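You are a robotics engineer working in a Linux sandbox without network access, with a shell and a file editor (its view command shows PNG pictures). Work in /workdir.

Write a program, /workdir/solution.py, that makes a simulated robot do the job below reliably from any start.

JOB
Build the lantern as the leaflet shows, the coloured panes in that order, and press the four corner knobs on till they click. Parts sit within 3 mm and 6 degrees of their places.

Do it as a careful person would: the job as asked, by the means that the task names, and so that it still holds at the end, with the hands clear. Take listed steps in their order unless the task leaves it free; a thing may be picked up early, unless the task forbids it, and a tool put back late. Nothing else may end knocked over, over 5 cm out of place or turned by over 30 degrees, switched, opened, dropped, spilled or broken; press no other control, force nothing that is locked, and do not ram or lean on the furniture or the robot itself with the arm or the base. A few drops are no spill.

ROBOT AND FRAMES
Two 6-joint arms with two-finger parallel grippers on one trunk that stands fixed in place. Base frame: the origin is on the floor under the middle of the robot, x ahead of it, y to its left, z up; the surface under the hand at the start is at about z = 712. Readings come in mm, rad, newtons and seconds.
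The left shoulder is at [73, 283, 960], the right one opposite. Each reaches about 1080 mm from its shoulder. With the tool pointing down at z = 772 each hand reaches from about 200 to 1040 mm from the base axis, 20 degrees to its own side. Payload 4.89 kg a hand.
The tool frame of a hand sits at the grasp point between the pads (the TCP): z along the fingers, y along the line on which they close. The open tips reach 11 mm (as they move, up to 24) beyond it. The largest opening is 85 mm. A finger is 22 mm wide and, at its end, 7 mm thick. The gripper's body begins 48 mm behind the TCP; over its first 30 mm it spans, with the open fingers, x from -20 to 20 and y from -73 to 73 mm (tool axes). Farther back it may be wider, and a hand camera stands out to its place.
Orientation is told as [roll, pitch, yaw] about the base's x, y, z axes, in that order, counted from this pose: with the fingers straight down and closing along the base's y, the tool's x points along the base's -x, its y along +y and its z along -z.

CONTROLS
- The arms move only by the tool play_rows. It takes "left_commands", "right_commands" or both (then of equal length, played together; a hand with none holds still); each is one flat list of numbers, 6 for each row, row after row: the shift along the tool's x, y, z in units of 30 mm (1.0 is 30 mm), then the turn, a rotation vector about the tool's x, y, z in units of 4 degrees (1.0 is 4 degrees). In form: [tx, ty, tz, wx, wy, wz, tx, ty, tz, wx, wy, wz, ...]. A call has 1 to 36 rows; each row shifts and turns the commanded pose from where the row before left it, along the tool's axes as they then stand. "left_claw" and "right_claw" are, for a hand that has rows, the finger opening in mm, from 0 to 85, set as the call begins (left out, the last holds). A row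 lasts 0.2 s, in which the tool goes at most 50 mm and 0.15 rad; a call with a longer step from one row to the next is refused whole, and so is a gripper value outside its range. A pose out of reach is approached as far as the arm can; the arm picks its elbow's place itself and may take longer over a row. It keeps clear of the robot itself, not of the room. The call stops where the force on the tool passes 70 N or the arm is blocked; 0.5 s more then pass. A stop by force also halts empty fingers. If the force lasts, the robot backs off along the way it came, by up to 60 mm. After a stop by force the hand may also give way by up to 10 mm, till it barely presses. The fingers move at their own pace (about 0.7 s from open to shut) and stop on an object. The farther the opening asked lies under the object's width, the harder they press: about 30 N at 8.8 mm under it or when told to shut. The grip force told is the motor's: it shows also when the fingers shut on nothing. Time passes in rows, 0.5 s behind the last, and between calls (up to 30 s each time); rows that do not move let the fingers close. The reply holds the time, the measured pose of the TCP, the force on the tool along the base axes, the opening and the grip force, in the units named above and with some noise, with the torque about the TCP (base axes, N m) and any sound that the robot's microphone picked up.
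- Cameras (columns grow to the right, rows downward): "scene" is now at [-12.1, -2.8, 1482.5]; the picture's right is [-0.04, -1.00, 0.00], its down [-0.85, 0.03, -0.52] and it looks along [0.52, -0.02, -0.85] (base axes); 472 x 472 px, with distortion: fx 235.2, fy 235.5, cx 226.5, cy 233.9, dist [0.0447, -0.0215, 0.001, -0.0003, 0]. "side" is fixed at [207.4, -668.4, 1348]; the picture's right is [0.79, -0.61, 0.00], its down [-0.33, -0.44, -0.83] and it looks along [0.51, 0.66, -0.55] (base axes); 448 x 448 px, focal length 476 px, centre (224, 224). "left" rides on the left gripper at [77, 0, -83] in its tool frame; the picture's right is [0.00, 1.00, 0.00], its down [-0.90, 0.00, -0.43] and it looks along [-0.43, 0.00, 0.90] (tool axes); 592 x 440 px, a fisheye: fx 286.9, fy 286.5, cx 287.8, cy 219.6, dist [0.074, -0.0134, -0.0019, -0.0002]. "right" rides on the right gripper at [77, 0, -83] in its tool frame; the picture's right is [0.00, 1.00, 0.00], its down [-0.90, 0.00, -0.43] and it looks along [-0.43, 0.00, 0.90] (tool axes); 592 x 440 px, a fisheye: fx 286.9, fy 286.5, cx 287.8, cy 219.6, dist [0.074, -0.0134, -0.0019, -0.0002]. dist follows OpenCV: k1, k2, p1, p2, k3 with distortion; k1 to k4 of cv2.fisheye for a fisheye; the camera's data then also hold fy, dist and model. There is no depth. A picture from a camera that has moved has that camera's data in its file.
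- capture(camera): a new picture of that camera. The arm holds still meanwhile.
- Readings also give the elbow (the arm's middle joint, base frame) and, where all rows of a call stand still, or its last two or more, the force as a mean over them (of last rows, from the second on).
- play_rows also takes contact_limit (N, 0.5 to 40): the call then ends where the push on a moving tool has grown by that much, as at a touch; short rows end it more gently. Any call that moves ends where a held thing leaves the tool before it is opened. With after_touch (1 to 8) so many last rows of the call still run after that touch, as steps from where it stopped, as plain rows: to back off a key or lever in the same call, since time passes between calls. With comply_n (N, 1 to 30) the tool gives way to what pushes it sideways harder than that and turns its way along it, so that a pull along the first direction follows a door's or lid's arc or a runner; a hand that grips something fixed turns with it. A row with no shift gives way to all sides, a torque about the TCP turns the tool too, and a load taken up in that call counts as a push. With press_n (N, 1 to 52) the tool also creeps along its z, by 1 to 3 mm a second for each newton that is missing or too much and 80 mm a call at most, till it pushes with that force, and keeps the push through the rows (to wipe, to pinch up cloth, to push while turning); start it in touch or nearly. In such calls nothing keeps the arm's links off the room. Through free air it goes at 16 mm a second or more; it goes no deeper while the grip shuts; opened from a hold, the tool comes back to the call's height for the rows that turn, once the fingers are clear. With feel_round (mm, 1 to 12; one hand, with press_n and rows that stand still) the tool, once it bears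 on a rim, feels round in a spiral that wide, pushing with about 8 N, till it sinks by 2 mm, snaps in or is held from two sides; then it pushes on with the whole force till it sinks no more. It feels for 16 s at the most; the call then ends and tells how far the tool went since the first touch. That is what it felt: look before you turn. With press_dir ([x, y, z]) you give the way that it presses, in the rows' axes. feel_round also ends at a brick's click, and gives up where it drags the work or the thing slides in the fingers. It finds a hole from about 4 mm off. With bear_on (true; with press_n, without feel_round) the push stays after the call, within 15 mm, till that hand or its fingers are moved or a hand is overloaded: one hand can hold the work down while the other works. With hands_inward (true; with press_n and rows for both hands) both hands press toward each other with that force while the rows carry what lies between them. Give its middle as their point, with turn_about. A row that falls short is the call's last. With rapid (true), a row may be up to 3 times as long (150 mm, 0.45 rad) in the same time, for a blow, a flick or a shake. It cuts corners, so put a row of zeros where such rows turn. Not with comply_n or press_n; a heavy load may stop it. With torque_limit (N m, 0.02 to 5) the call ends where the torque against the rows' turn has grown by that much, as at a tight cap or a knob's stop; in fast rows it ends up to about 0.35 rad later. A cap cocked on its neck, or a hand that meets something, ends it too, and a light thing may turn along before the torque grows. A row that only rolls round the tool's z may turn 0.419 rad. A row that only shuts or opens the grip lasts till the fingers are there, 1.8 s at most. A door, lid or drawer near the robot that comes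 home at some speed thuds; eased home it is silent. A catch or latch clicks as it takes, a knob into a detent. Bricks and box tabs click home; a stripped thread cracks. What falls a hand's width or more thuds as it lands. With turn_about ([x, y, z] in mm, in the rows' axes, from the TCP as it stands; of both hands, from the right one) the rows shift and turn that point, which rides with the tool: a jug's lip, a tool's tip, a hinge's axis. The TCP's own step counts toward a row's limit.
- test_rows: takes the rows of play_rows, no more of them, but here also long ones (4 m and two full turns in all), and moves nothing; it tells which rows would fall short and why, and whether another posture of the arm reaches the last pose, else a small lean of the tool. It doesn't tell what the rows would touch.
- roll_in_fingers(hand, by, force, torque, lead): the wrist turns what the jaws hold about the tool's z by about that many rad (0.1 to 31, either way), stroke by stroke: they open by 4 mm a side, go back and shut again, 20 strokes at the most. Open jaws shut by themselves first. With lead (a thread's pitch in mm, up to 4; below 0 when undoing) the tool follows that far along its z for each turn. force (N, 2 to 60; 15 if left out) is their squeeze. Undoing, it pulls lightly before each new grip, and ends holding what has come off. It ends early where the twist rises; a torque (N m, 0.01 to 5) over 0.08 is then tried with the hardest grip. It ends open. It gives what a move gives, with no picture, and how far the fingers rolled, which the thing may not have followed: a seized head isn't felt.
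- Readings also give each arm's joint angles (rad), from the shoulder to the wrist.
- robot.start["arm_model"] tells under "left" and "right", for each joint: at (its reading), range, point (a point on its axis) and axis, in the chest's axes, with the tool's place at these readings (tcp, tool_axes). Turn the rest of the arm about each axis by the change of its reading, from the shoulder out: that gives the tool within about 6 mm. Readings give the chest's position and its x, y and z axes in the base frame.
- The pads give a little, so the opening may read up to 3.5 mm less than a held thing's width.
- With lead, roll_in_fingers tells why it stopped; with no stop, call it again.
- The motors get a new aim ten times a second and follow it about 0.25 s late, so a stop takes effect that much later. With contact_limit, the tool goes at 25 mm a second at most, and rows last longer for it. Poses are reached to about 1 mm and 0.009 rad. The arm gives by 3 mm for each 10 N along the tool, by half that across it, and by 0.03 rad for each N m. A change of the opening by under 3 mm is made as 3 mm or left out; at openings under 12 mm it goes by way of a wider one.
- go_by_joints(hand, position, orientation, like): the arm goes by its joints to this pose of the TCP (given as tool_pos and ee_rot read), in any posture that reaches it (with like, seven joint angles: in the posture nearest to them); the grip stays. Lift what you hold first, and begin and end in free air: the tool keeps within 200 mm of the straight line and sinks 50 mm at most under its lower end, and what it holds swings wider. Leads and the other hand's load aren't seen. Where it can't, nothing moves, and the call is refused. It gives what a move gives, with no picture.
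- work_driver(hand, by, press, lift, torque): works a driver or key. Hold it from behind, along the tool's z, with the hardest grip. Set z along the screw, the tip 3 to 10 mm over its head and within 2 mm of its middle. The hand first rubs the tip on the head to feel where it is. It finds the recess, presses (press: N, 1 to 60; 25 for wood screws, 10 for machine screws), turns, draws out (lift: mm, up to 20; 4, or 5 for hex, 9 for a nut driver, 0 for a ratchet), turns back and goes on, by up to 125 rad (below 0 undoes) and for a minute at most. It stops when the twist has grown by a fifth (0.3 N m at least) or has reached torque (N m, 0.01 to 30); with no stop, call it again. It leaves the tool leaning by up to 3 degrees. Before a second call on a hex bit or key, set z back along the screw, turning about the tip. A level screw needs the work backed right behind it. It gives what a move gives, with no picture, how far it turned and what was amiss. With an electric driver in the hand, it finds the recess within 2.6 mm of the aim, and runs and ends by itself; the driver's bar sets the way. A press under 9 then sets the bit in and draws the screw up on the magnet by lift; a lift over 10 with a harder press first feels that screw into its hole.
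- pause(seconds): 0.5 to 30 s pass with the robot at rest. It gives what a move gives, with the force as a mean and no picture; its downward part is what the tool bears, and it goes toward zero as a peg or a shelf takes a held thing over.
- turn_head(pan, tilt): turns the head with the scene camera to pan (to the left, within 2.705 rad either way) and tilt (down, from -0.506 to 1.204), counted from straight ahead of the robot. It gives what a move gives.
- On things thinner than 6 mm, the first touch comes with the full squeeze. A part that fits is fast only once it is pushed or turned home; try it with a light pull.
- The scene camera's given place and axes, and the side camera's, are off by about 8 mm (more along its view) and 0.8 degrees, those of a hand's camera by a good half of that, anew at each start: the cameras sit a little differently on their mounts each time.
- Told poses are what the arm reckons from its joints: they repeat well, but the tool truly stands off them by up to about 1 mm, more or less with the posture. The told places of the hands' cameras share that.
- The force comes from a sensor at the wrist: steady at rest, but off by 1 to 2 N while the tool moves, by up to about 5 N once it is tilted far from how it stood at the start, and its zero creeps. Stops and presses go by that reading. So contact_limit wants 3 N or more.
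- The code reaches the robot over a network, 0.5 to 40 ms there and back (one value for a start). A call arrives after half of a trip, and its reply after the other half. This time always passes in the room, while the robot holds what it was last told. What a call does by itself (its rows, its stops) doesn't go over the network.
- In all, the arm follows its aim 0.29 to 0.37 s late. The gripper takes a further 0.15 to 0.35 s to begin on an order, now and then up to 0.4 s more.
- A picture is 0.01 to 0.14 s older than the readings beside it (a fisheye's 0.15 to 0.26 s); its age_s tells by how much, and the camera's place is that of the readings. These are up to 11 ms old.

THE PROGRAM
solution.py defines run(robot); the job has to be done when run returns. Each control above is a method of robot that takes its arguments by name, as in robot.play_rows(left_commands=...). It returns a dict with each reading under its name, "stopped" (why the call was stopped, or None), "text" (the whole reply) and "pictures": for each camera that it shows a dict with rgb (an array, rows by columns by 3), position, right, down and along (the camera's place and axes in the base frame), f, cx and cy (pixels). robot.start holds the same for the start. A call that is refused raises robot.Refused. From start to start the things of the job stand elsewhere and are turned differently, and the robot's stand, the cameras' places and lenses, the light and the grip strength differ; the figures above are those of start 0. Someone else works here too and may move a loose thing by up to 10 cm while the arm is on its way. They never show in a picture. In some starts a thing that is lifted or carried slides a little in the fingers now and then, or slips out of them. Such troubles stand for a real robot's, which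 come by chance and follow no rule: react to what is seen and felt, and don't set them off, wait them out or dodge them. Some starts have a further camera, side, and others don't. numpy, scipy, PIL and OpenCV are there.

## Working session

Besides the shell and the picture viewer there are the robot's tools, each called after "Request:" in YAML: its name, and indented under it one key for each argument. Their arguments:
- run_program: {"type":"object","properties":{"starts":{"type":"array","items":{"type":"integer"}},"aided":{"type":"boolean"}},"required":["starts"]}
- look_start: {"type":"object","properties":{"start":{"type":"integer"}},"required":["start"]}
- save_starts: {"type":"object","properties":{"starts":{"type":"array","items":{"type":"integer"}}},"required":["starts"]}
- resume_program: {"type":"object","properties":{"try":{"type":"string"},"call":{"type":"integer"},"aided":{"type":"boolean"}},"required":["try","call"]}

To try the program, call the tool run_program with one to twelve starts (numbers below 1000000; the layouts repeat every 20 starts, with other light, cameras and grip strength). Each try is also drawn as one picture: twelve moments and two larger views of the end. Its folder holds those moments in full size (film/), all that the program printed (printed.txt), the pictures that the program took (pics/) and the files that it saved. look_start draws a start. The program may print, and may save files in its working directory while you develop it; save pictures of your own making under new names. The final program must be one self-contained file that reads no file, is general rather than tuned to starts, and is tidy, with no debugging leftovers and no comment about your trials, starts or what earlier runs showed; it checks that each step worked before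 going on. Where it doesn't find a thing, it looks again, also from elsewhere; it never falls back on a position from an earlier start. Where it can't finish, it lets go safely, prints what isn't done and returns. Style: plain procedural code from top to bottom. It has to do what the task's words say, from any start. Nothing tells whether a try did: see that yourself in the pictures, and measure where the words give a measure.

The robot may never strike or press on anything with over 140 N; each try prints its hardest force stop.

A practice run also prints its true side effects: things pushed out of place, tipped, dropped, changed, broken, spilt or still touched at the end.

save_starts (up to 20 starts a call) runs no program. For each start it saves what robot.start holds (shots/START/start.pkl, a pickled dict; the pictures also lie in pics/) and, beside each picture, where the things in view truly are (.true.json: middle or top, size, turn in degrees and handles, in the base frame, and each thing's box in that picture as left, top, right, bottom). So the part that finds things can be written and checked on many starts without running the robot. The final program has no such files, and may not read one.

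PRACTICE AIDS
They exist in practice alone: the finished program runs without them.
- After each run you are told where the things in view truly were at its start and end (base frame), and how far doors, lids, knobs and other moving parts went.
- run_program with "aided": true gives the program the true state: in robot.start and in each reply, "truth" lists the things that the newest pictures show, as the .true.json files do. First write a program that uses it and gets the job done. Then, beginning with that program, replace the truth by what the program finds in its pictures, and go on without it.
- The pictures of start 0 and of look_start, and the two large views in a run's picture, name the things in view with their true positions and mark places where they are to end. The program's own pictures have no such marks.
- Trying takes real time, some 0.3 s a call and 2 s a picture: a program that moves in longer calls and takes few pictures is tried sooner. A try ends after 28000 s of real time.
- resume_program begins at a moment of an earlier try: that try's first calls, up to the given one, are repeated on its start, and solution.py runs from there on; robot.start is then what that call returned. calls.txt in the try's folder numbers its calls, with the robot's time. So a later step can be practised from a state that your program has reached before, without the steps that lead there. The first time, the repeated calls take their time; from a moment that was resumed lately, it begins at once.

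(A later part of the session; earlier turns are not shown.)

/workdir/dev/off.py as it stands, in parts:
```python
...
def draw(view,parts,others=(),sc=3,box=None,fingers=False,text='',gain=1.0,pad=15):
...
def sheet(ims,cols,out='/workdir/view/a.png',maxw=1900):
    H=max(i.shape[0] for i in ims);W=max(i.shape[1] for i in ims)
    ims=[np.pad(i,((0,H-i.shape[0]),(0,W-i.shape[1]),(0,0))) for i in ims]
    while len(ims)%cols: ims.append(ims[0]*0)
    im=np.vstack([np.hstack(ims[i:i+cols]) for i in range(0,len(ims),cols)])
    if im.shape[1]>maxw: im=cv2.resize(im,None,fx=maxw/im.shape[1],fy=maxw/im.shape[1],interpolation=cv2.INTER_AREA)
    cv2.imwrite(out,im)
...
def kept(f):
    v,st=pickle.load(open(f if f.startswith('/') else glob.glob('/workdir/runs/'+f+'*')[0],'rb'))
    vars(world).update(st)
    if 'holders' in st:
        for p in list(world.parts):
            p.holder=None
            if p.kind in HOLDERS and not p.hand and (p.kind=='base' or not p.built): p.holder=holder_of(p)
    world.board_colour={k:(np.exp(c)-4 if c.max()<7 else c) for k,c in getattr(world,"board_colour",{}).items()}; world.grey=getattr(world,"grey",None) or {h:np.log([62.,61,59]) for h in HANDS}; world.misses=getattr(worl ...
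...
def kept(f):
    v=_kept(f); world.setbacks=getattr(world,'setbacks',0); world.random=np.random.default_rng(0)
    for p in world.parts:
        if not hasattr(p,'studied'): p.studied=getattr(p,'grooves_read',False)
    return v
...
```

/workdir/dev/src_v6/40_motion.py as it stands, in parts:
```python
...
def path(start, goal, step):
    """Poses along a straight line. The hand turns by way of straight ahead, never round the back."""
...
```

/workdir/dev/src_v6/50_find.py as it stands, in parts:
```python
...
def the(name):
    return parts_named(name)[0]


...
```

Request:
run_program:
  starts: [241,244,247,252,255,257]
  aided: true

```text
start 241: the program crashed; ended at 747 s after 384 calls; force stops 0; side effects: none; picture: runs/081_start241/film.png
truly, at the start (base frame, mm): grooved lantern post middle [825.0, 280.0, 778.0], turned -90.0 degrees; grooved lantern post middle [825.0, 210.0, 778.0], turned -90.0 degrees; grooved lantern post middle [750.0, 280.0, 778.0], turned 0.0 degrees; grooved lantern post middle [750.0, 210.0, 778.0], turned 0.0 degrees; red resin pane middle [829.0, -355.0, 763.0], turned -90.0 degrees; yellow resin pane middle [759.0, -220.0, 763.0], turned -90.0 degrees; green resin pane middle [829.0, -220.0, 763.0], turned -90.0 degrees; blue resin pane middle [759.0, -355.0, 763.0], turned -90.0 degrees; battery tea light middle [674.0, 60.0, 736.0], turned 113.0 degrees; lantern top frame middle [640.0, -220.0, 730.0], turned -90.0 degrees; copper lantern roof middle [561.0, -432.0, 742.0], turned 109.0 degrees; corner knob middle [688.0, 345.0, 722.0], turned 148.0 degrees; corner knob middle [654.0, 8.0, 728.0], turned 59.0 degrees; corner knob middle [706.0, 158.0, 728.0], turned 29.0 degrees;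 corner knob middle [590.0, -21.0, 728.0], turned -2.0 degrees; lantern base middle [755.0, -50.0, 726.0], turned -90.0 degrees
truly, at the end (base frame, mm): grooved lantern post middle [802.0, -97.0, 782.0], turned -90.0 degrees; grooved lantern post middle [708.0, -97.0, 782.0], turned -180.0 degrees; grooved lantern post middle [802.0, -3.0, 782.0], turned -2.0 degrees; grooved lantern post middle [708.0, -3.0, 782.0], turned 90.0 degrees; red resin pane middle [708.0, -50.0, 779.0], turned -89.0 degrees; yellow resin pane middle [754.0, -97.0, 779.0], turned -180.0 degrees; green resin pane middle [802.0, -50.0, 779.0], turned -90.0 degrees; blue resin pane middle [755.0, -3.0, 779.0], turned -180.0 degrees; battery tea light middle [754.0, -50.0, 747.0], turned 37.0 degrees; lantern top frame middle [755.0, -50.0, 831.0], turned 1.0 degrees; copper lantern roof middle [560.0, -432.0, 742.0], turned 109.0 degrees; corner knob middle [688.0, 345.0, 722.0], turned 148.0 degrees; corner knob middle [654.0, 8.0, 728.0], turned 59.0 degrees; corner knob middle [706.0, 158.0, 728.0], turned 29.0 degrees; corner knob middle [590.0, -21.0, 728.0], turned -2.0 degrees; lantern base middle [755.0, -50.0, 726.0], turned -90.0 degrees
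truly, parts that move: left desk unit top drawer slides from 0 (shut) to 313 (open) mm: 0 at the start, 0 to 0 on the way, 0 at the end; middle desk unit top drawer slides from 0 (shut) to 313 (open) mm: 0 at the start, 0 to 0 on the way, 0 at the end
Stopped: test done
Not built in: 1 x roof, 4 x knob
Traceback (most recent call last):
  File "solution.py", line 2359, in run
    raise RuntimeError('practice build, not a solution')
RuntimeError: practice build, not a solution

start 244: the program crashed; ended at 1669 s after 932 calls; force stops 0; side effects: none; picture: runs/081_start244/film.png
truly, at the start (base frame, mm): grooved lantern post middle [675.0, 280.0, 778.0], turned -90.0 degrees; grooved lantern post middle [675.0, 210.0, 778.0], turned -90.0 degrees; grooved lantern post middle [600.0, 280.0, 778.0], turned 0.0 degrees; grooved lantern post middle [600.0, 210.0, 778.0], turned 0.0 degrees; red resin pane middle [679.0, -355.0, 763.0], turned -90.0 degrees; yellow resin pane middle [609.0, -220.0, 763.0], turned -90.0 degrees; green resin pane middle [679.0, -220.0, 763.0], turned -90.0 degrees; blue resin pane middle [609.0, -355.0, 763.0], turned -90.0 degrees; battery tea light middle [437.0, 12.0, 736.0], turned 96.0 degrees; lantern top frame middle [490.0, -220.0, 730.0], turned -90.0 degrees; copper lantern roof middle [443.0, -100.0, 744.0], turned 93.0 degrees; corner knob middle [413.0, 327.0, 722.0], turned 60.0 degrees; corner knob middle [597.0, 325.0, 728.0], turned 45.0 degrees; corner knob middle [718.0, 219.0, 722.0], turned 96.0 degrees; corner knob middle [549.0, 203.0, 728.0], turned 112.0 degrees; twine roll middle [923.0, -161.0, 958.0], turned -90.0 degrees
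truly, at the end (base frame, mm): grooved lantern post middle [652.0, -98.0, 782.0], turned -89.0 degrees; grooved lantern post middle [558.0, -98.0, 782.0], turned 180.0 degrees; grooved lantern post middle [651.0, -3.0, 782.0], turned 1.0 degrees; grooved lantern post middle [557.0, -4.0, 782.0], turned 89.0 degrees; red resin pane middle [558.0, -51.0, 779.0], turned -89.0 degrees; yellow resin pane middle [604.0, -98.0, 779.0], turned 0.0 degrees; green resin pane middle [652.0, -51.0, 779.0], turned -90.0 degrees; blue resin pane middle [604.0, -4.0, 779.0], turned -180.0 degrees; battery tea light middle [605.0, -50.0, 747.0], turned 53.0 degrees; lantern top frame middle [605.0, -51.0, 830.0], turned 1.0 degrees; copper lantern roof middle [443.0, -100.0, 744.0], turned 93.0 degrees; corner knob middle [413.0, 329.0, 722.0], turned 59.0 degrees; corner knob middle [597.0, 325.0, 728.0], turned 45.0 degrees; corner knob middle [718.0, 219.0, 722.0], turned 96.0 degrees; corner knob middle [549.0, 203.0, 728.0], turned 112.0 degrees; lantern base middle [605.0, -51.0, 726.0], turned -90.0 degrees
Stopped: test done
Not built in: 1 x roof, 4 x knob
Traceback (most recent call last):
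  File "solution.py", line 2359, in run
    raise RuntimeError('practice build, not a solution')
RuntimeError: practice build, not a solution

start 247: the program crashed; ended at 1633 s after 575 calls; force stops 0; side effects: none; picture: runs/081_start247/film.png
truly, at the start (base frame, mm): grooved lantern post middle [725.0, 230.0, 778.0], turned -90.0 degrees; grooved lantern post middle [725.0, 160.0, 778.0], turned -90.0 degrees; grooved lantern post middle [650.0, 230.0, 778.0], turned 0.0 degrees; grooved lantern post middle [650.0, 160.0, 778.0], turned 0.0 degrees; red resin pane middle [729.0, -405.0, 763.0], turned -90.0 degrees; yellow resin pane middle [659.0, -270.0, 763.0], turned -90.0 degrees; green resin pane middle [729.0, -270.0, 763.0], turned -90.0 degrees; blue resin pane middle [659.0, -405.0, 763.0], turned -90.0 degrees; battery tea light middle [648.0, 288.0, 734.0], turned 128.0 degrees; lantern top frame middle [540.0, -270.0, 730.0], turned -90.0 degrees; copper lantern roof middle [585.0, -456.0, 744.0], turned -83.0 degrees; corner knob middle [720.0, 111.0, 728.0], turned 151.0 degrees; corner knob middle [578.0, 190.0, 728.0], turned 161.0 degrees; corner knob middle [684.0, 227.0, 728.0], turned 98.0 degrees; corner knob middle [723.0, 274.0, 728.0], turned 159.0 degrees; jute pouch middle [985.0, -442.0, 1022.0], turned -90.0 degrees
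truly, at the end (base frame, mm): grooved lantern post middle [702.0, -148.0, 782.0], turned -90.0 degrees; grooved lantern post middle [608.0, -147.0, 782.0], turned 179.0 degrees; grooved lantern post middle [702.0, -53.0, 782.0], turned 1.0 degrees; grooved lantern post middle [608.0, -53.0, 782.0], turned 90.0 degrees; red resin pane middle [608.0, -100.0, 779.0], turned -90.0 degrees; yellow resin pane middle [655.0, -147.0, 779.0], turned 180.0 degrees; green resin pane middle [702.0, -100.0, 779.0], turned -90.0 degrees; blue resin pane middle [656.0, -53.0, 779.0], turned 180.0 degrees; battery tea light middle [655.0, -100.0, 747.0], turned -162.0 degrees; lantern top frame middle [656.0, -100.0, 831.0], turned 180.0 degrees; copper lantern roof middle [585.0, -456.0, 744.0], turned -83.0 degrees; corner knob middle [720.0, 111.0, 728.0], turned 151.0 degrees; corner knob middle [578.0, 190.0, 728.0], turned 161.0 degrees; corner knob middle [684.0, 227.0, 728.0], turned 98.0 degrees; corner knob middle [723.0, 274.0, 728.0], turned 159.0 degrees; lantern base middle [655.0, -100.0, 726.0], turned -90.0 degrees
truly, parts that move: left desk unit top drawer slides from 0 (shut) to 313 (open) mm: 0 at the start, 0 to 0 on the way, 0 at the end; middle desk unit top drawer slides from 0 (shut) to 313 (open) mm: 0 at the start, 0 to 0 on the way, 0 at the end
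Stopped: test done
Not built in: 1 x roof, 4 x knob
Traceback (most recent call last):
  File "solution.py", line 2359, in run
    raise RuntimeError('practice build, not a solution')
RuntimeError: practice build, not a solution

start 252: the program crashed; ended at 1811 s after 926 calls; force stops 0; side effects: none; picture: runs/081_start252/film.png
truly, at the start (base frame, mm): grooved lantern post middle [725.0, 230.0, 778.0], turned -90.0 degrees; grooved lantern post middle [725.0, 160.0, 778.0], turned -90.0 degrees; grooved lantern post middle [650.0, 230.0, 778.0], turned 0.0 degrees; grooved lantern post middle [650.0, 160.0, 778.0], turned 0.0 degrees; red resin pane middle [729.0, -405.0, 763.0], turned -90.0 degrees; yellow resin pane middle [659.0, -270.0, 763.0], turned -90.0 degrees; green resin pane middle [729.0, -270.0, 763.0], turned -90.0 degrees; blue resin pane middle [659.0, -405.0, 763.0], turned -90.0 degrees; battery tea light middle [633.0, 26.0, 736.0], turned 76.0 degrees; lantern top frame middle [540.0, -270.0, 730.0], turned -90.0 degrees; copper lantern roof middle [519.0, -118.0, 744.0], turned -142.0 degrees; corner knob middle [521.0, 71.0, 728.0], turned -62.0 degrees; corner knob middle [463.0, -45.0, 722.0], turned 98.0 degrees; corner knob middle [598.0, 182.0, 728.0], turned -105.0 degrees; corner knob middle [504.0, 32.0, 728.0], turned 69.0 degrees; lantern base middle [655.0, -100.0, 726.0], turned -90.0 degrees
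truly, at the end (base frame, mm): grooved lantern post middle [609.0, -153.0, 783.0], turned -179.0 degrees; grooved lantern post middle [704.0, -150.0, 783.0], turned -89.0 degrees; grooved lantern post middle [607.0, -48.0, 783.0], turned 91.0 degrees; grooved lantern post middle [703.0, -48.0, 783.0], turned 1.0 degrees; red resin pane middle [609.0, -106.0, 787.0], turned -90.0 degrees; yellow resin pane middle [656.0, -151.0, 779.0], turned -178.0 degrees; green resin pane middle [704.0, -99.0, 779.0], turned -90.0 degrees; blue resin pane middle [655.0, -49.0, 779.0], turned 180.0 degrees; battery tea light middle [655.0, -100.0, 747.0], turned 49.0 degrees; lantern top frame middle [625.0, 50.0, 722.0], turned -180.0 degrees; copper lantern roof middle [519.0, -118.0, 744.0], turned -142.0 degrees; corner knob middle [521.0, 71.0, 728.0], turned -62.0 degrees; corner knob middle [463.0, -45.0, 722.0], turned 98.0 degrees; corner knob middle [598.0, 182.0, 728.0], turned -105.0 degrees; corner knob middle [504.0, 32.0, 728.0], turned 69.0 degrees; lantern base middle [655.0, -100.0, 726.0], turned -89.0 degrees
truly, parts that move: left desk unit top drawer slides from 0 (shut) to 313 (open) mm: 0 at the start, 0 to 0 on the way, 0 at the end; middle desk unit top drawer slides from 0 (shut) to 313 (open) mm: 0 at the start, 0 to 0 on the way, 0 at the end
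Stopped: test done
Not built in: 1 x frame, 2 x post, 1 x roof, 4 x knob
Traceback (most recent call last):
  File "solution.py", line 2359, in run
    raise RuntimeError('practice build, not a solution')
RuntimeError: practice build, not a solution

start 255: the program crashed; ended at 884 s after 436 calls; force stops 0; side effects: none; picture: runs/081_start255/film.png
truly, at the start (base frame, mm): grooved lantern post middle [775.0, 280.0, 778.0], turned -90.0 degrees; grooved lantern post middle [775.0, 210.0, 778.0], turned -90.0 degrees; grooved lantern post middle [700.0, 280.0, 778.0], turned 0.0 degrees; grooved lantern post middle [700.0, 210.0, 778.0], turned 0.0 degrees; red resin pane middle [779.0, -355.0, 763.0], turned -90.0 degrees; yellow resin pane middle [709.0, -220.0, 763.0], turned -90.0 degrees; green resin pane middle [779.0, -220.0, 763.0], turned -90.0 degrees; blue resin pane middle [709.0, -355.0, 763.0], turned -90.0 degrees; battery tea light middle [604.0, 212.0, 736.0], turned 115.0 degrees; lantern top frame middle [590.0, -220.0, 730.0], turned -90.0 degrees; copper lantern roof middle [514.0, -406.0, 742.0], turned 179.0 degrees; corner knob middle [740.0, 344.0, 722.0], turned 6.0 degrees; corner knob middle [546.0, -3.0, 728.0], turned 17.0 degrees; corner knob middle [631.0, 305.0, 728.0], turned -121.0 degrees; corner knob middle [597.0, 5.0, 728.0], turned 4.0 degrees; lantern project board middle [665.0, -50.0, 724.0], turned -90.0 degrees
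truly, at the end (base frame, mm): grooved lantern post middle [658.0, -98.0, 782.0], turned -180.0 degrees; grooved lantern post middle [752.0, -97.0, 782.0], turned -89.0 degrees; grooved lantern post middle [658.0, -3.0, 782.0], turned 90.0 degrees; grooved lantern post middle [752.0, -3.0, 782.0], turned 0.0 degrees; red resin pane middle [657.0, -51.0, 779.0], turned -90.0 degrees; yellow resin pane middle [705.0, -98.0, 779.0], turned -180.0 degrees; green resin pane middle [752.0, -50.0, 779.0], turned -90.0 degrees; blue resin pane middle [705.0, -3.0, 779.0], turned -180.0 degrees; battery tea light middle [705.0, -50.0, 747.0], turned 67.0 degrees; lantern top frame middle [705.0, -50.0, 830.0], turned 0.0 degrees; copper lantern roof middle [514.0, -406.0, 742.0], turned 180.0 degrees; corner knob middle [740.0, 344.0, 722.0], turned 6.0 degrees; corner knob middle [546.0, -3.0, 728.0], turned 17.0 degrees; corner knob middle [631.0, 305.0, 728.0], turned -121.0 degrees; corner knob middle [597.0, 5.0, 728.0], turned 4.0 degrees; lantern base middle [705.0, -50.0, 726.0], turned -90.0 degrees
truly, parts that move: left desk unit top drawer slides from 0 (shut) to 313 (open) mm: 0 at the start, 0 to 0 on the way, 0 at the end
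Stopped: test done
Not built in: 1 x roof, 4 x knob
Traceback (most recent call last):
  File "solution.py", line 2359, in run
    raise RuntimeError('practice build, not a solution')
RuntimeError: practice build, not a solution

start 257: the program crashed; ended at 938 s after 458 calls; force stops 0; side effects: none; picture: runs/081_start257/film.png
truly, at the start (base frame, mm): grooved lantern post middle [725.0, 280.0, 778.0], turned -90.0 degrees; grooved lantern post middle [725.0, 210.0, 778.0], turned -90.0 degrees; grooved lantern post middle [650.0, 280.0, 778.0], turned 0.0 degrees; grooved lantern post middle [650.0, 210.0, 778.0], turned 0.0 degrees; red resin pane middle [729.0, -355.0, 763.0], turned -90.0 degrees; yellow resin pane middle [659.0, -220.0, 763.0], turned -90.0 degrees; green resin pane middle [729.0, -220.0, 763.0], turned -90.0 degrees; blue resin pane middle [659.0, -355.0, 763.0], turned -90.0 degrees; battery tea light middle [587.0, 93.0, 736.0], turned 81.0 degrees; lantern top frame middle [540.0, -220.0, 730.0], turned -90.0 degrees; copper lantern roof middle [498.0, -409.0, 744.0], turned 155.0 degrees; corner knob middle [666.0, 319.0, 728.0], turned -108.0 degrees; corner knob middle [604.0, 212.0, 728.0], turned 160.0 degrees; corner knob middle [461.0, 249.0, 722.0], turned 166.0 degrees; corner knob middle [643.0, 103.0, 728.0], turned -168.0 degrees; lantern project board middle [615.0, -50.0, 724.0], turned -90.0 degrees
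truly, at the end (base frame, mm): grooved lantern post middle [607.0, -99.0, 783.0], turned -180.0 degrees; grooved lantern post middle [702.0, -98.0, 782.0], turned -89.0 degrees; grooved lantern post middle [607.0, -4.0, 783.0], turned 90.0 degrees; grooved lantern post middle [701.0, -4.0, 782.0], turned 2.0 degrees; red resin pane middle [607.0, -52.0, 779.0], turned -90.0 degrees; yellow resin pane middle [654.0, -99.0, 779.0], turned -180.0 degrees; green resin pane middle [701.0, -52.0, 779.0], turned -90.0 degrees; blue resin pane middle [653.0, -4.0, 779.0], turned -180.0 degrees; battery tea light middle [654.0, -51.0, 747.0], turned 37.0 degrees; lantern top frame middle [655.0, -52.0, 831.0], turned 0.0 degrees; copper lantern roof middle [498.0, -409.0, 744.0], turned 155.0 degrees; corner knob middle [666.0, 319.0, 728.0], turned -108.0 degrees; corner knob middle [604.0, 212.0, 728.0], turned 160.0 degrees; corner knob middle [461.0, 249.0, 722.0], turned 166.0 degrees; corner knob middle [643.0, 103.0, 728.0], turned -168.0 degrees; lantern base middle [654.0, -51.0, 726.0], turned -90.0 degrees
Stopped: test done
Not built in: 1 x roof, 4 x knob
Traceback (most recent call last):
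  File "solution.py", line 2359, in run
    raise RuntimeError('practice build, not a solution')
RuntimeError: practice build, not a solution
```

```bash
cd /workdir; cp dev/final_v6.py solution.py; for s in 241 244 247 252 255 257; do echo "== $s"; grep -E "DROPPED|LOST|shove |NOWAY|STRAYED|!!|MISS|DETOUR|room" runs/081_start$s/log.txt | cut -c1-130 | head -14; done
```

```text
== 241
[181] DROPPED blue pane [ 759.6 -354.7  851.8   -0.2    0.1   90.1] B [754.5 -50.7]
[182]   !! None {'heard': 'thud'}
[183] LOST blue pane 0.0
[227] DROPPED green pane [ 819.  -154.2  853.6   -0.1    0.    90. ] B [754.7 -51.1]
[228]   !! None {'heard': 'thud'}
[229] LOST green pane 0.0
[350] DROPPED frame [ 642.  -216.4  858.4    0.    -0.1   -1.6] B [754.4 -49.7]
[352] LOST frame 0.0
== 244
[221] DROPPED green pane [ 679.  -220.4  852.2    0.1    0.1   90.3] B [605.1 -51.4]
[222]   !! None {'heard': 'thud'}
[223] LOST green pane 0.0
[294] DROPPED red pane [ 612.4 -191.5  854.5    0.     0.2   90.4] B [605.  -51.8]
[295]   !! None {'heard': 'thud'}
[296] LOST red pane 0.0
[546] DROPPED red pane [ 481.2  228.3  852.5   -0.2   -0.1 -115.9] B [605.2 -51.9]
[547]   !! None {'heard': 'thud'}
[548] LOST red pane 0.0
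[573]   !! stopped in row 4 (left hand): the held thing left the tool; the commanded pose is now the measured one {}
[573] MISS left [-38.42   0.11  55.42   0.52  -0.    -0.28] stopped in row 4 (left hand): the held thing left the tool; the comman
[574] LOST red pane 76.0
[826] DROPPED red pane [ 476.8  249.   758.3    0.    -0.2 -117.9] B [605.4 -51.6]
[828] LOST red pane 0.0
== 247
[73] DROPPED post [726.  228.  805.8   0.1   0.  -92.7] B [ 655.  -100.4]
[75] LOST post 0.0
[209] DROPPED blue pane [ 657.3 -234.5  855.8    0.    -0.2   46.7] B [ 655.  -100.4]
[210]   !! None {'heard': 'thud'}
[211] LOST blue pane 0.0
[461] DROPPED green pane [ 731.2 -265.6  852.7    0.1   -0.2   90.1] B [ 655.2 -100.5]
[463] LOST green pane 0.0
== 252
[48] DROPPED post [664.  154.3 861.    0.1  -0.1   0.1] B [655.  -99.9]
[49]   !! None {'heard': 'thud'}
[50] LOST post 0.0
[75] DROPPED post [650.5 159.5 769.4  -0.3   0.1  -0.1] B [655.  -99.9]
[77] LOST post 5.9
[103]   !! stopped in row 6 (left hand): the held thing left the tool; the commanded pose is now the measured one {}
[103] MISS left [-0.41  0.13 -0.1   0.09 -0.09 -0.13] stopped in row 6 (left hand): the held thing left the tool; the commanded po
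[104] LOST post 0.0
[198]   !! stopped in row 7 (left hand): the held thing left the tool; the commanded pose is now the measured one {}
[530] DROPPED post [608.5 -52.6 798.4  -0.2   0.2  91.4] B [655.8 -99.5]
[532] LOST post 0.0
[598] DROPPED post [ 686.3   99.7  836.3    0.9    0.1 -120.3] B [655.9 -99.3]
[599]   !! None {'heard': 'thud'}
[600] LOST post 0.0
== 255
[47] DROPPED post [698.7 279.1 820.2  -0.2   0.2   0.3] B [704.5 -50.8]
[48]   !! None {'heard': 'thud'}
[49] LOST post 0.0
[76] DROPPED post [723.1 145.2 861.    0.2   0.1   2.6] B [704.5 -50.8]
[77]   !! None {'heard': 'thud'}
[78] LOST post 0.0
[155] DROPPED post [722.4 146.8 779.4   0.1   0.    4.1] B [704.6 -50.5]
[157] LOST post 0.0
[219] DROPPED post [566.6 143.5 797.7   0.    0.1  -7.6] B [704.6 -50.5]
[221] LOST post 0.0
== 257
[47] DROPPED post [649.9 278.7 860.5  -0.1   0.   -0.1] B [655.1 -50.9]
[48]   !! None {'heard': 'thud'}
[49] LOST post 0.0
[74] DROPPED post [650.  279.5 845.8  -0.1   0.1  -0.5] B [655.1 -50.9]
[76] LOST post 0.0
[103] DROPPED post [667.  187.8 861.2   0.    0.1   2.3] B [655.1 -50.9]
[104]   !! None {'heard': 'thud'}
[105] LOST post 0.0
[166] DROPPED post [682.1  83.8 798.3  -0.1  -0.1  -0.1] B [655.1 -50.9]
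[168] LOST post 0.0
```

```bash
cd /workdir && grep -n "MARK" runs/081_start252/log.txt | cut -c1-80; awk '/MARK yellow/{f=1} f' runs/081_start252/log.txt | grep -vE "loose|stray |lantern" | cut -c1-175 | head -90
```

```text
20:[30] MARK survey t 47.4 cpu 23
212:[386] MARK post t 885.1 cpu 371
269:[509] MARK post t 1131.1 cpu 462
307:[583] MARK post t 1264.2 cpu 487
335:[639] MARK post t 1365.4 cpu 507
352:[668] MARK light t 1408.3 cpu 510
369:[694] MARK blue t 1451.3 cpu 514
382:[722] MARK green t 1495.1 cpu 518
394:[747] MARK yellow t 1534.9 cpu 521
417:[795] MARK red t 1602.5 cpu 526
494:[926] MARK frame t 1810.5 cpu 572
[747] MARK yellow t 1534.9 cpu 521
[747] take red pane right 1.3 [ 729.8 -404.8  796.7    0.     0.    90.8] -> [609.1 -99.4 810.8   0.1   0.1  90.6]
[749] take red pane right 1.3 [ 723.7 -397.6  797.     0.     0.    90. ] -> [609.1 -99.4 810.8   0.1   0.1  90.6]
[758]  gripped 2.8 32.4 [3.11 0.4  0.73] -1.16 -0.17
[762]  held red pane 0.59 [0.59, 0.48] [-1.34  0.51  4.49 -0.01 -0.07  0.32]
[764]  held red pane 0.62 [0.62, 0.57] [-1.33  0.68  8.56  0.12 -0.03  0.15]
[767]   probe [0 0] [ 0.57 -0.29  9.08] [-1.   0.6  0.9] [-0.28  0.32 -0.25]
[770]   probe [-1  0] [-0.31 -0.04  8.99] [-0.8  0.4  1.9] [-0.16  0.09 -0.3 ]
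[773]   probe [1 0] [-0.01  0.25  9.29] [-0.6  0.7  1.2] [-0.16  0.03 -0.25]
[776]   probe [ 0 -1] [ 0.09 -0.65  9.09] [-1.   0.8  1.3] [-0.16  0.03 -0.3 ]
[779]   probe [0 2] [0.57 1.2  8.99] [-0.4  0.2  1.4] [-0.28  0.26 -0.36]
[785]  held red pane 0.6 [0.6, 0.59] [-1.31  0.69  8.46  0.01 -0.09  0.05]
[787]  held red pane 0.62 [0.62, 0.62] [ 1.71  1.03 22.64 -0.32  2.85 -0.36]
[790]   probe [0 0] [ 0.34  0.34 -4.35] [0.2 0.3 0.2] [-0.1  -0.14 -0.39]
[792]  seated [  0.34   2.74 -10.15] [-1.3  1.3  2.9]
[795]  check red pane 0.75 [ 0.   -0.02 -0.04  0.03  0.01  0.68]
[795] MARK red t 1602.5 cpu 526
[795] take frame right 1.1 [ 496.3 -268.9  743.9    0.     0.    90. ] -> [655.5 -54.8 842.   -0.2   0.1   0.8]
[806]  gripped 31.8 38.0 [-0.55  0.73  0.67] 0.42 -0.13
[810]  held frame 0.69 [0.69, 0.62] [ 0.51  0.43  0.31 -0.35 -0.08 -0.24]
[812]  held frame 0.7 [0.7, 0.62] [ 0.4   0.52  0.34 -0.43  0.01 -0.18]
[816]   probe [1 0] [ 0.14  0.5  -0.74] [-0.4  0.3  0.5] [-0.16  0.21 -0.3 ]
[819]   probe [ 0 -1] [-0.06 -1.   -0.64] [-0.7  0.5  1.5] [-0.16  0.21 -0.3 ]
[822]   half [-0.76  0.1  -0.84]
[823]   probe [-1  1] [-0.06  0.4  -0.94] [-1.4  0.3  9.1] [-0.16  0.21 -0.3 ]
[826]   probe [-1  0] [-1.26  0.3  -0.74] [-0.4  0.4  0.9] [-0.16  0.21 -0.3 ]
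[829]   probe [5 0] [ 3.44  0.2  -0.64] [-0.1  0.4  0.9] [-0.16  0.21 -0.3 ]
[834]  held frame 0.7 [0.7, 0.63] [ 0.37  0.58  0.3  -0.42  0.08 -0.04]
[836]  held frame 0.69 [0.69, 0.61] [ 0.34  0.59  0.35 -0.43  0.13 -0.03]
[840]   half [ 0.26 -0.8  -0.84]
[841]   probe [ 1 -1] [ 0.76 -0.4  -0.94] [-1.6  0.6  8.7] [-0.18  0.22 -0.08]
[844]   half [-0.1  -0.2  -0.94]
[845]   probe [-1  1] [-0.3   0.1  -1.04] [-0.6  0.   8.5] [-0.18  0.22 -0.02]
[848]   half [-1.3   0.4  -0.94]
[849]   probe [-1  0] [-0.7  -0.   -1.04] [-0.1  0.4  8.9] [-0.18  0.22 -0.02]
[852]   half [ 1.29  0.04 -0.93]
[853]   probe [3 0] [ 1.79  0.2  -0.84] [-0.7  0.3  8.6] [-0.06  0.22 -0.08]
[856]   half [-2.1  -0.06 -0.83]
[857]   probe [-4  0] [-1.96  0.2  -0.84] [-0.6  0.3  9.2] [-0.06  0.22 -0.02]
[860]   half [ 2.29  0.24 -0.83]
[861]   probe [5 0] [ 2.99  0.5  -1.14] [-1.1 -0.2  8.3] [-0.06  0.22 -0.08]
[864]   half [-2.34 -0.6  -1.04]
[865]   probe [-5  0] [-2.21 -0.2  -1.14] [0.1 0.5 8.9] [-0.06  0.22 -0.08]
[868]   half [ 0.69  1.24 -0.93]
[869]   probe [3 1] [ 0.79  1.3  -0.94] [-0.8  0.6  8.6] [-0.06  0.22 -0.08]
[872]   half [ 1.64 -1.26 -1.03]
[873]   probe [ 1 -3] [ 1.89 -1.8  -1.14] [-0.9  1.1  9.4] [-0.06  0.22 -0.08]
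[876]   half [-1.35 -2.26 -1.13]
[877]   probe [-3  0] [-1.31 -1.9  -1.14] [-0.4  0.3  8.6] [-0.06  0.22 -0.08]
[880]   half [-2.11  0.54 -0.93]
[881]   probe [-1  3] [-1.81  1.24 -1.13] [0.1 0.4 8.9] [-0.06  0.34 -0.08]
[884]   half [ 1.63  1.04 -0.83]
[885]   probe [4 0] [ 1.93  1.4  -1.05] [-0.8 -0.1  8.2] [ 0.05  0.22 -0.08]
[888]   half [ 1.57 -2.1  -1.05]
[889]   probe [ 0 -3] [ 1.47 -1.5  -1.15] [-1.5  1.   9.4] [ 0.05  0.22 -0.02]
[892]   half [-2.45 -1.26 -0.93]
[893]   probe [-4  1] [-2.31 -0.76 -1.03] [ 0.5 -0.3  8.9] [-0.06  0.34 -0.08]
[896]   half [-2.61  2.14 -1.03]
[897]   probe [0 3] [-2.31  2.24 -1.13] [-0.8  0.8  9.1] [-0.06  0.34 -0.08]
[900]   half [ 0.23  1.74 -1.23]
[901]   probe [3 0] [ 1.23  2.3  -0.95] [-1.8  0.3  8.5] [ 0.05  0.22 -0.08]
[907]  held frame 0.66 [0.66, 0.58] [ 0.48  0.6   0.2  -0.16  0.07  0.11]
[909]   down [ 0.58  0.08 -2.63] [-2.1 -0.2  1.5] 0.27
[920] found frame 0.77 [624.4  50.8 717.2  -0.5   0.1   0.7]
[920] TRUE frame [625.0, 50.0, 722.0] -180.0 0 EST [624.38  50.83 721.73]
[920]    tilt 0.51
[922]   stands [701.9 -50.4] 0.04 0.67
[922]   stands [ 703.2 -145.4] 0.07 0.53
[922]   stands [607.  -51.6] 0.02 0.32
[922]   stands [ 608.2 -146.6] 0.12 0.66
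[924]   stands [701.9 -50.5] 0.25 0.49
[924]   stands [ 703.4 -145.5] 0.12 1.23
[924]   stands [606.9 -52. ] 0.22 0.41
[924]   stands [ 608.4 -147. ] 0.02 0.35
[926]   stands [701.7 -50.1] 0.08 0.6
[926]   stands [ 703.1 -145.1] 0.29 0.39
[926]   stands [606.7 -51.6] 0.05 0.77
[926]   stands [ 608.1 -146.5] 0.06 0.99
[926] STRAYED 0.57 [701.7 -50.1 734.1   0.1   0.3   0.9] [703.1 -50.9 734.3  -4.1   0.4   1.9]
[926] STRAYED 0.52 [ 703.1 -145.1  734.    -0.3    0.1  -89.1] [ 704.6 -147.2  734.5    0.1    3.6  -88.7]
[926] STRAYED 0.6 [606.7 -51.6 734.6   0.3  -0.1  90.9] [606.1 -52.  734.9   0.5   5.1  92.4]
[926] STRAYED 0.56 [ 608.1 -146.5  734.4   -0.1   -0.3 -179.1] [ 608.7 -147.6  734.9   -5.6    0.2 -178.6]
[926] MARK frame t 1810.5 cpu 572
[926] UNFINISHED test done
```

```bash
cd /workdir && awk '/MARK yellow/{f=1} f' runs/081_start252/log.txt | head -12 | cut -c1-170; ls runs/081_start252/k7[4-9]* | xargs -n1 basename | tr '\n' ' '; cat > /tmp/v.py <<'E'
exec(open('/workdir/dev/off.py').read())
ims=[]
for f in sorted(glob.glob('/workdir/runs/081_start252/k7[4-9]*red*'))[:6]:
    v=kept(f); p=the('red pane'); ims.append(draw(v,[p],sc=2,box=(140,110,440,400),text=os.path.basename(f)))
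sheet(ims,3)
E
python3 /tmp/v.py
```

```text
[747] MARK yellow t 1534.9 cpu 521
[747] take red pane right 1.3 [ 729.8 -404.8  796.7    0.     0.    90.8] -> [609.1 -99.4 810.8   0.1   0.1  90.6]
[749]  loose red pane [0.08, 0.57] [ 723.7 -397.6  718.     1.6   -0.2   90. ] 1.6
[749] take red pane right 1.3 [ 723.7 -397.6  797.     0.     0.    90. ] -> [609.1 -99.4 810.8   0.1   0.1  90.6]
[751]  loose red pane [0.76, 0.63] [ 726.3 -394.8  718.    -0.2   -0.1   90.1] 0.21
[754]  loose red pane [0.71, 0.51] [ 726.  -394.6  718.     0.1   -0.2   90. ] 0.19
[758]  gripped 2.8 32.4 [3.11 0.4  0.73] -1.16 -0.17
[762]  held red pane 0.59 [0.59, 0.48] [-1.34  0.51  4.49 -0.01 -0.07  0.32]
[762]  lantern [-0.64  0.22  0.16 -0.06 -0.02  0.01] [655.8 -98.9 732.   -0.2   0.1   0.6] [0.68, 0.61, 0.58, 0.85, 0.69, 0.53, 0.6, 0.79, 0.61]
[764]  held red pane 0.62 [0.62, 0.57] [-1.33  0.68  8.56  0.12 -0.03  0.15]
[764]  lantern [-0.09 -0.1  -0.4   0.03 -0.05  0.09] [655.8 -99.  731.6  -0.2   0.    0.7] [0.64, 0.57, 0.6, 0.9, 0.61, 0.56, 0.67, 0.9, 0.64]
[767]   probe [0 0] [ 0.57 -0.29  9.08] [-1.   0.6  0.9] [-0.28  0.32 -0.25]
k747_yellow_pane_c.pkl k749_red_pane_h.pkl k751_red_pane_h.pkl k754_red_pane_g.pkl k762_red_pane_a.pkl k764_red_pane_a.pkl k785_red_pane_a.pkl k787_red_pane_a.pkl k795_red_pane_c.pkl k799_frame_h.pkl 
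```

View /workdir/view/a.png

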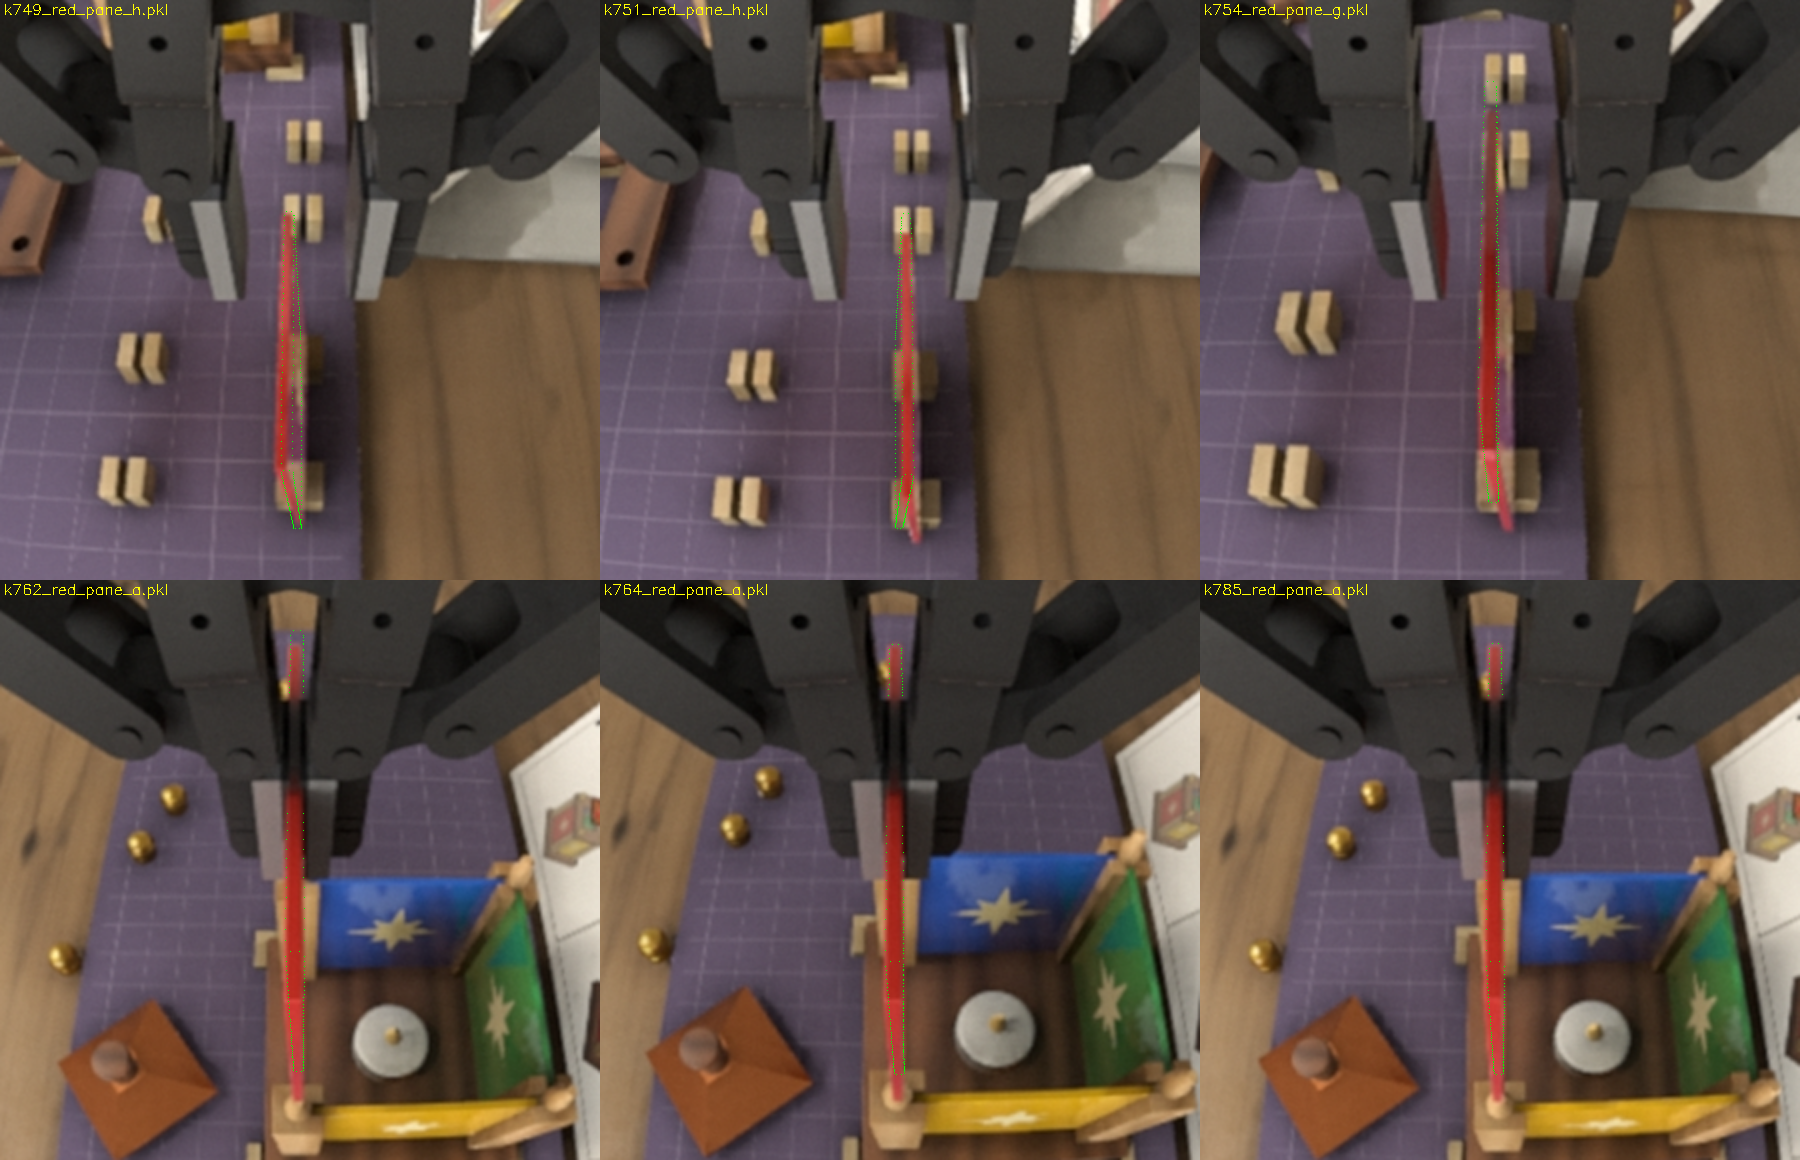

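```bash
cd /workdir && sed -n '/^def outline/,$p' src/30_camera.py; sed -n '/^def tint_share/,/^def patches/p' src/50_find.py | head -150
```

```text
def outline(view, part, others):
    """Visible edge points of a part in its own frame, with their normals in the picture."""
    model, place = SHAPES[part.kind], place_in(view, part)
    origin = carry(inverse(place), eye(view)[:3, 3])
    shows = np.einsum("nfk,nk->nf", model.facets, origin - model.points).prod(axis=1) < 0
    points, tangents = model.points[shows], model.tangents[shows]
    seen = in_sight(view, carry(place, points), part, others)
    points, tangents = points[seen], tangents[seen]
    along = unit(project(view, carry(place, points + 0.1 * tangents)) - project(view, carry(place, points)))
    return points, along[:, ::-1] * (1, -1)


def nearest_edges(view, pixels, normals, span):
    """Offset along the normal to the best edge within a span of pixels, and that edge's contrast."""
    steps = np.arange(-span - 1.5, span + 1.6, 0.5)
    line = pixels[:, None] + steps[None, :, None] * normals[:, None]
    aside = normals[:, None, ::-1] * (1, -1)
    profile = sum(sample(view.image, line + k * aside, cv2.INTER_CUBIC) for k in (-1, 0, 1)) / 3
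    slope = np.linalg.norm(profile[:, 4:] + profile[:, 3:-1] - profile[:, 1:-3] - profile[:, :-4], axis=2) / 3
    before, here, after = slope[:, :-2], slope[:, 1:-1], slope[:, 2:]
    offsets = steps[3:-3] + 0.25 * (before - after) / np.minimum(before - 2 * here + after, -1e-6)
    merit = np.sqrt(here) * ((here >= before) & (here > after)) * np.exp(-(steps[3:-3] / span) ** 2)
    best = np.arange(len(pixels)), merit.argmax(axis=1)
    found = merit[best] > 0
    return np.where(found, offsets[best], 0), np.where(found, here[best], 0)


def crowded(pixels, normals):
    """Which edge points have a parallel edge so close that the two blur into one."""
    pairs = cKDTree(pixels).query_pairs(3.0, output_type="ndarray")
    a, b = pairs.T
    gap = np.abs(np.sum((pixels[a] - pixels[b]) * normals[a], axis=1))
    close = (np.abs(np.sum(normals[a] * normals[b], axis=1)) > 0.95) & (gap > 0.9) & (gap < 2.6)
    return np.isin(np.arange(len(pixels)), pairs[close])


def edge_equations(view, part, others, span):
    """The part's edge points, how their offsets in the picture change as they move, the offsets and weights."""
    points, normals = outline(view, part, others)
    spots = carry(place_in(view, part), points)
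    if len(spots) == 0:
        return spots, spots, np.zeros(0), np.zeros(0)
    pixels = project(view, spots)
    offsets, contrast = nearest_edges(view, pixels, normals, span)
    pulls = np.stack([np.sum((project(view, spots + 0.01 * axis) - pixels) * normals, axis=1) / 0.01
                      for axis in np.eye(3)], 1)
    weights = contrast ** 2 / (contrast ** 2 + 36) / (1 + (offsets / (0.25 * span)) ** 2) ** 2
    return spots, pulls, offsets, weights * np.where(crowded(pixels, normals), 0.15, 1.0)


def levers(frame, spots, pulls):
    local = pulls @ frame[:3, :3]
    return np.c_[local, np.cross(carry(inverse(frame), spots), local)]


def loose(parts, spread, expected=None, pivot=np.eye(4)):
    """A rigid group for fit(): its first part is expected at a pose, give or take a spread.

    The spread is in mm and degrees along the axes of the pivot, a frame that rides on that part.
    """
    expected = parts[0].pose if expected is None else expected
    spread = np.r_[spread[:3], np.radians(spread[3:])]
    return SimpleNamespace(parts=parts, expected=expected @ pivot, pivot=pivot, spread=spread)


def move_together(parts, new_pose):
    change = new_pose @ inverse(parts[0].pose)
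    for part in parts:
        part.pose = change @ part.pose


def fit(views, groups, others=(), spans=(5, 4, 3, 2, 2, 2), mount_too=False):
    """Moves groups of parts, and the camera on its mount if asked, until their edges lie on the pictures'."""
    hand = views[0].hand
    spreads = [group.spread for group in groups] + [MOUNT_SPREAD] * mount_too
    stiffness = np.concatenate(spreads) ** -2.0
    for span in spans:
        strain = [step_between(group.parts[0].pose @ group.pivot, group.expected) for group in groups]
        strain += [step_between(world.mount[hand], world.told_mount[hand])] * mount_too
        matrix, vector = np.diag(stiffness), stiffness * np.concatenate(strain)
        for view, (i, group) in itertools.product(views, enumerate(groups)):
            for part in group.parts:
                spots, pulls, offsets, weights = edge_equations(view, part, others, span)
                rows = np.zeros((len(spots), len(stiffness)))
                rows[:, 6 * i:6 * i + 6] = levers(place_in(view, group.parts[0]) @ group.pivot, spots, pulls)
                if mount_too:
                    rows[:, -6:] = -levers(eye(view), spots, pulls)
                matrix += rows.T @ (rows * weights[:, None])
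                vector += rows.T @ (offsets * weights)
        steps = np.linalg.solve(matrix, vector).reshape(-1, 6)
        for group, step in zip(groups, steps):
            move_together(group.parts, group.parts[0].pose @ group.pivot @ small_move(step) @ inverse(group.pivot))
        if mount_too:
            world.mount[hand] = world.mount[hand] @ small_move(steps[-1])


def edge_flow(view):
    """Per pixel the doubled angle of the colour gradient, as a vector that saturates with contrast."""
    if view.flow is None:
        smooth = cv2.GaussianBlur(view.image, (0, 0), 0.8)
        gx, gy = (cv2.Sobel(smooth, cv2.CV_32F, *order) / 8 for order in ((1, 0), (0, 1)))
        xx, xy, yy = (gx * gx).sum(2), (gx * gy).sum(2), (gy * gy).sum(2)
        view.flow = np.dstack([xx - yy, 2 * xy]) / (xx + yy + 36)[..., None]
    return view.flow


def edge_scores(views, part, moves, others=()):
    """How well the part's edges meet the pictures' (up to 1) after each of some moves in its own frame."""
    total, count = np.zeros(len(moves)), 0
    for view in views:
        points, normals = outline(view, part, others)
        points, normals = points[::len(points) // 250 + 1], normals[::len(points) // 250 + 1]
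        if len(points):
            spots = carry_each(place_in(view, part) @ np.array(moves), points)
            doubled = np.c_[normals[:, 0] ** 2 - normals[:, 1] ** 2, 2 * normals[:, 0] * normals[:, 1]]
            total += np.sum(sample(edge_flow(view), project(view, spots)) * doubled, axis=(1, 2))
            count += len(points)
    return total / max(count, 20)


def match(views, part, others=()):
    return edge_scores(views, part, [np.eye(4)], others)[0]


def spread_of(reach, step):
    return step * np.arange(-round(reach / step), round(reach / step) + 1)


def shifts(xs=(0,), ys=(0,), zs=(0,)):
    moves = np.tile(np.eye(4), (len(xs) * len(ys) * len(zs), 1, 1))
    moves[:, :3, 3] = block(xs, ys, zs)
    return moves


def best_pose(views, part, starts, moves, others=(), by_colour=0.0):
    """Puts the part at the start pose and move that suit the pictures best; returns the score."""
    results = []
    for start in starts:
        part.pose = start
        scores = edge_scores(views, part, moves, others)
        if by_colour:
            scores += by_colour * tint_shares(views, part, moves, others)
        results.append((scores.max(), start @ moves[scores.argmax()]))
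    score, part.pose = max(results, key=lambda result: result[0])
    return score


def tint_shares(views, part, moves, others=()):
    """How much of what should be seen of a part has its colour, after each of some moves in its own frame."""
    total, count = np.zeros(len(moves)), 0
    for view in views:
        place, core = place_in(view, part), np.array(LOOKS[part.kind].core, float)
        core = core[in_sight(view, carry(place, core), None, [other for other in others if other is not part])]
        if len(core):
            total += sample(tint(view, part.name), project(view, carry_each(place @ np.array(moves), core))).sum(axis=1)
            count += len(core)
    return total / max(count, 6)


def tint_share(views, part, others=()):
    return tint_shares(views, part, [np.eye(4)], others)[0]


def evidence(views, part):
    """How surely the pictures show a part at its pose, from edges and colour; about 0.3 and up is there."""
    return match(views, part, world.parts) * min(1.0, tint_share(views, part, world.parts) / 0.45)


def unobstructed(view, level):
    """A mask of the pixels that show neither the fingers nor a known part that might hide another at some level."""
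    parts = [part for part in world.parts if not part.hand and part.kind not in ("base", "rails", "leaflet")]
    return 1 - silhouette(view, [carry(part.pose, piece.corners) for part in parts for piece in SHAPES[part.kind].solids
                                 if level < UP_HIGH or part.kind == "knob"])


def patches(views, name, heights, area, share=0.6):
```

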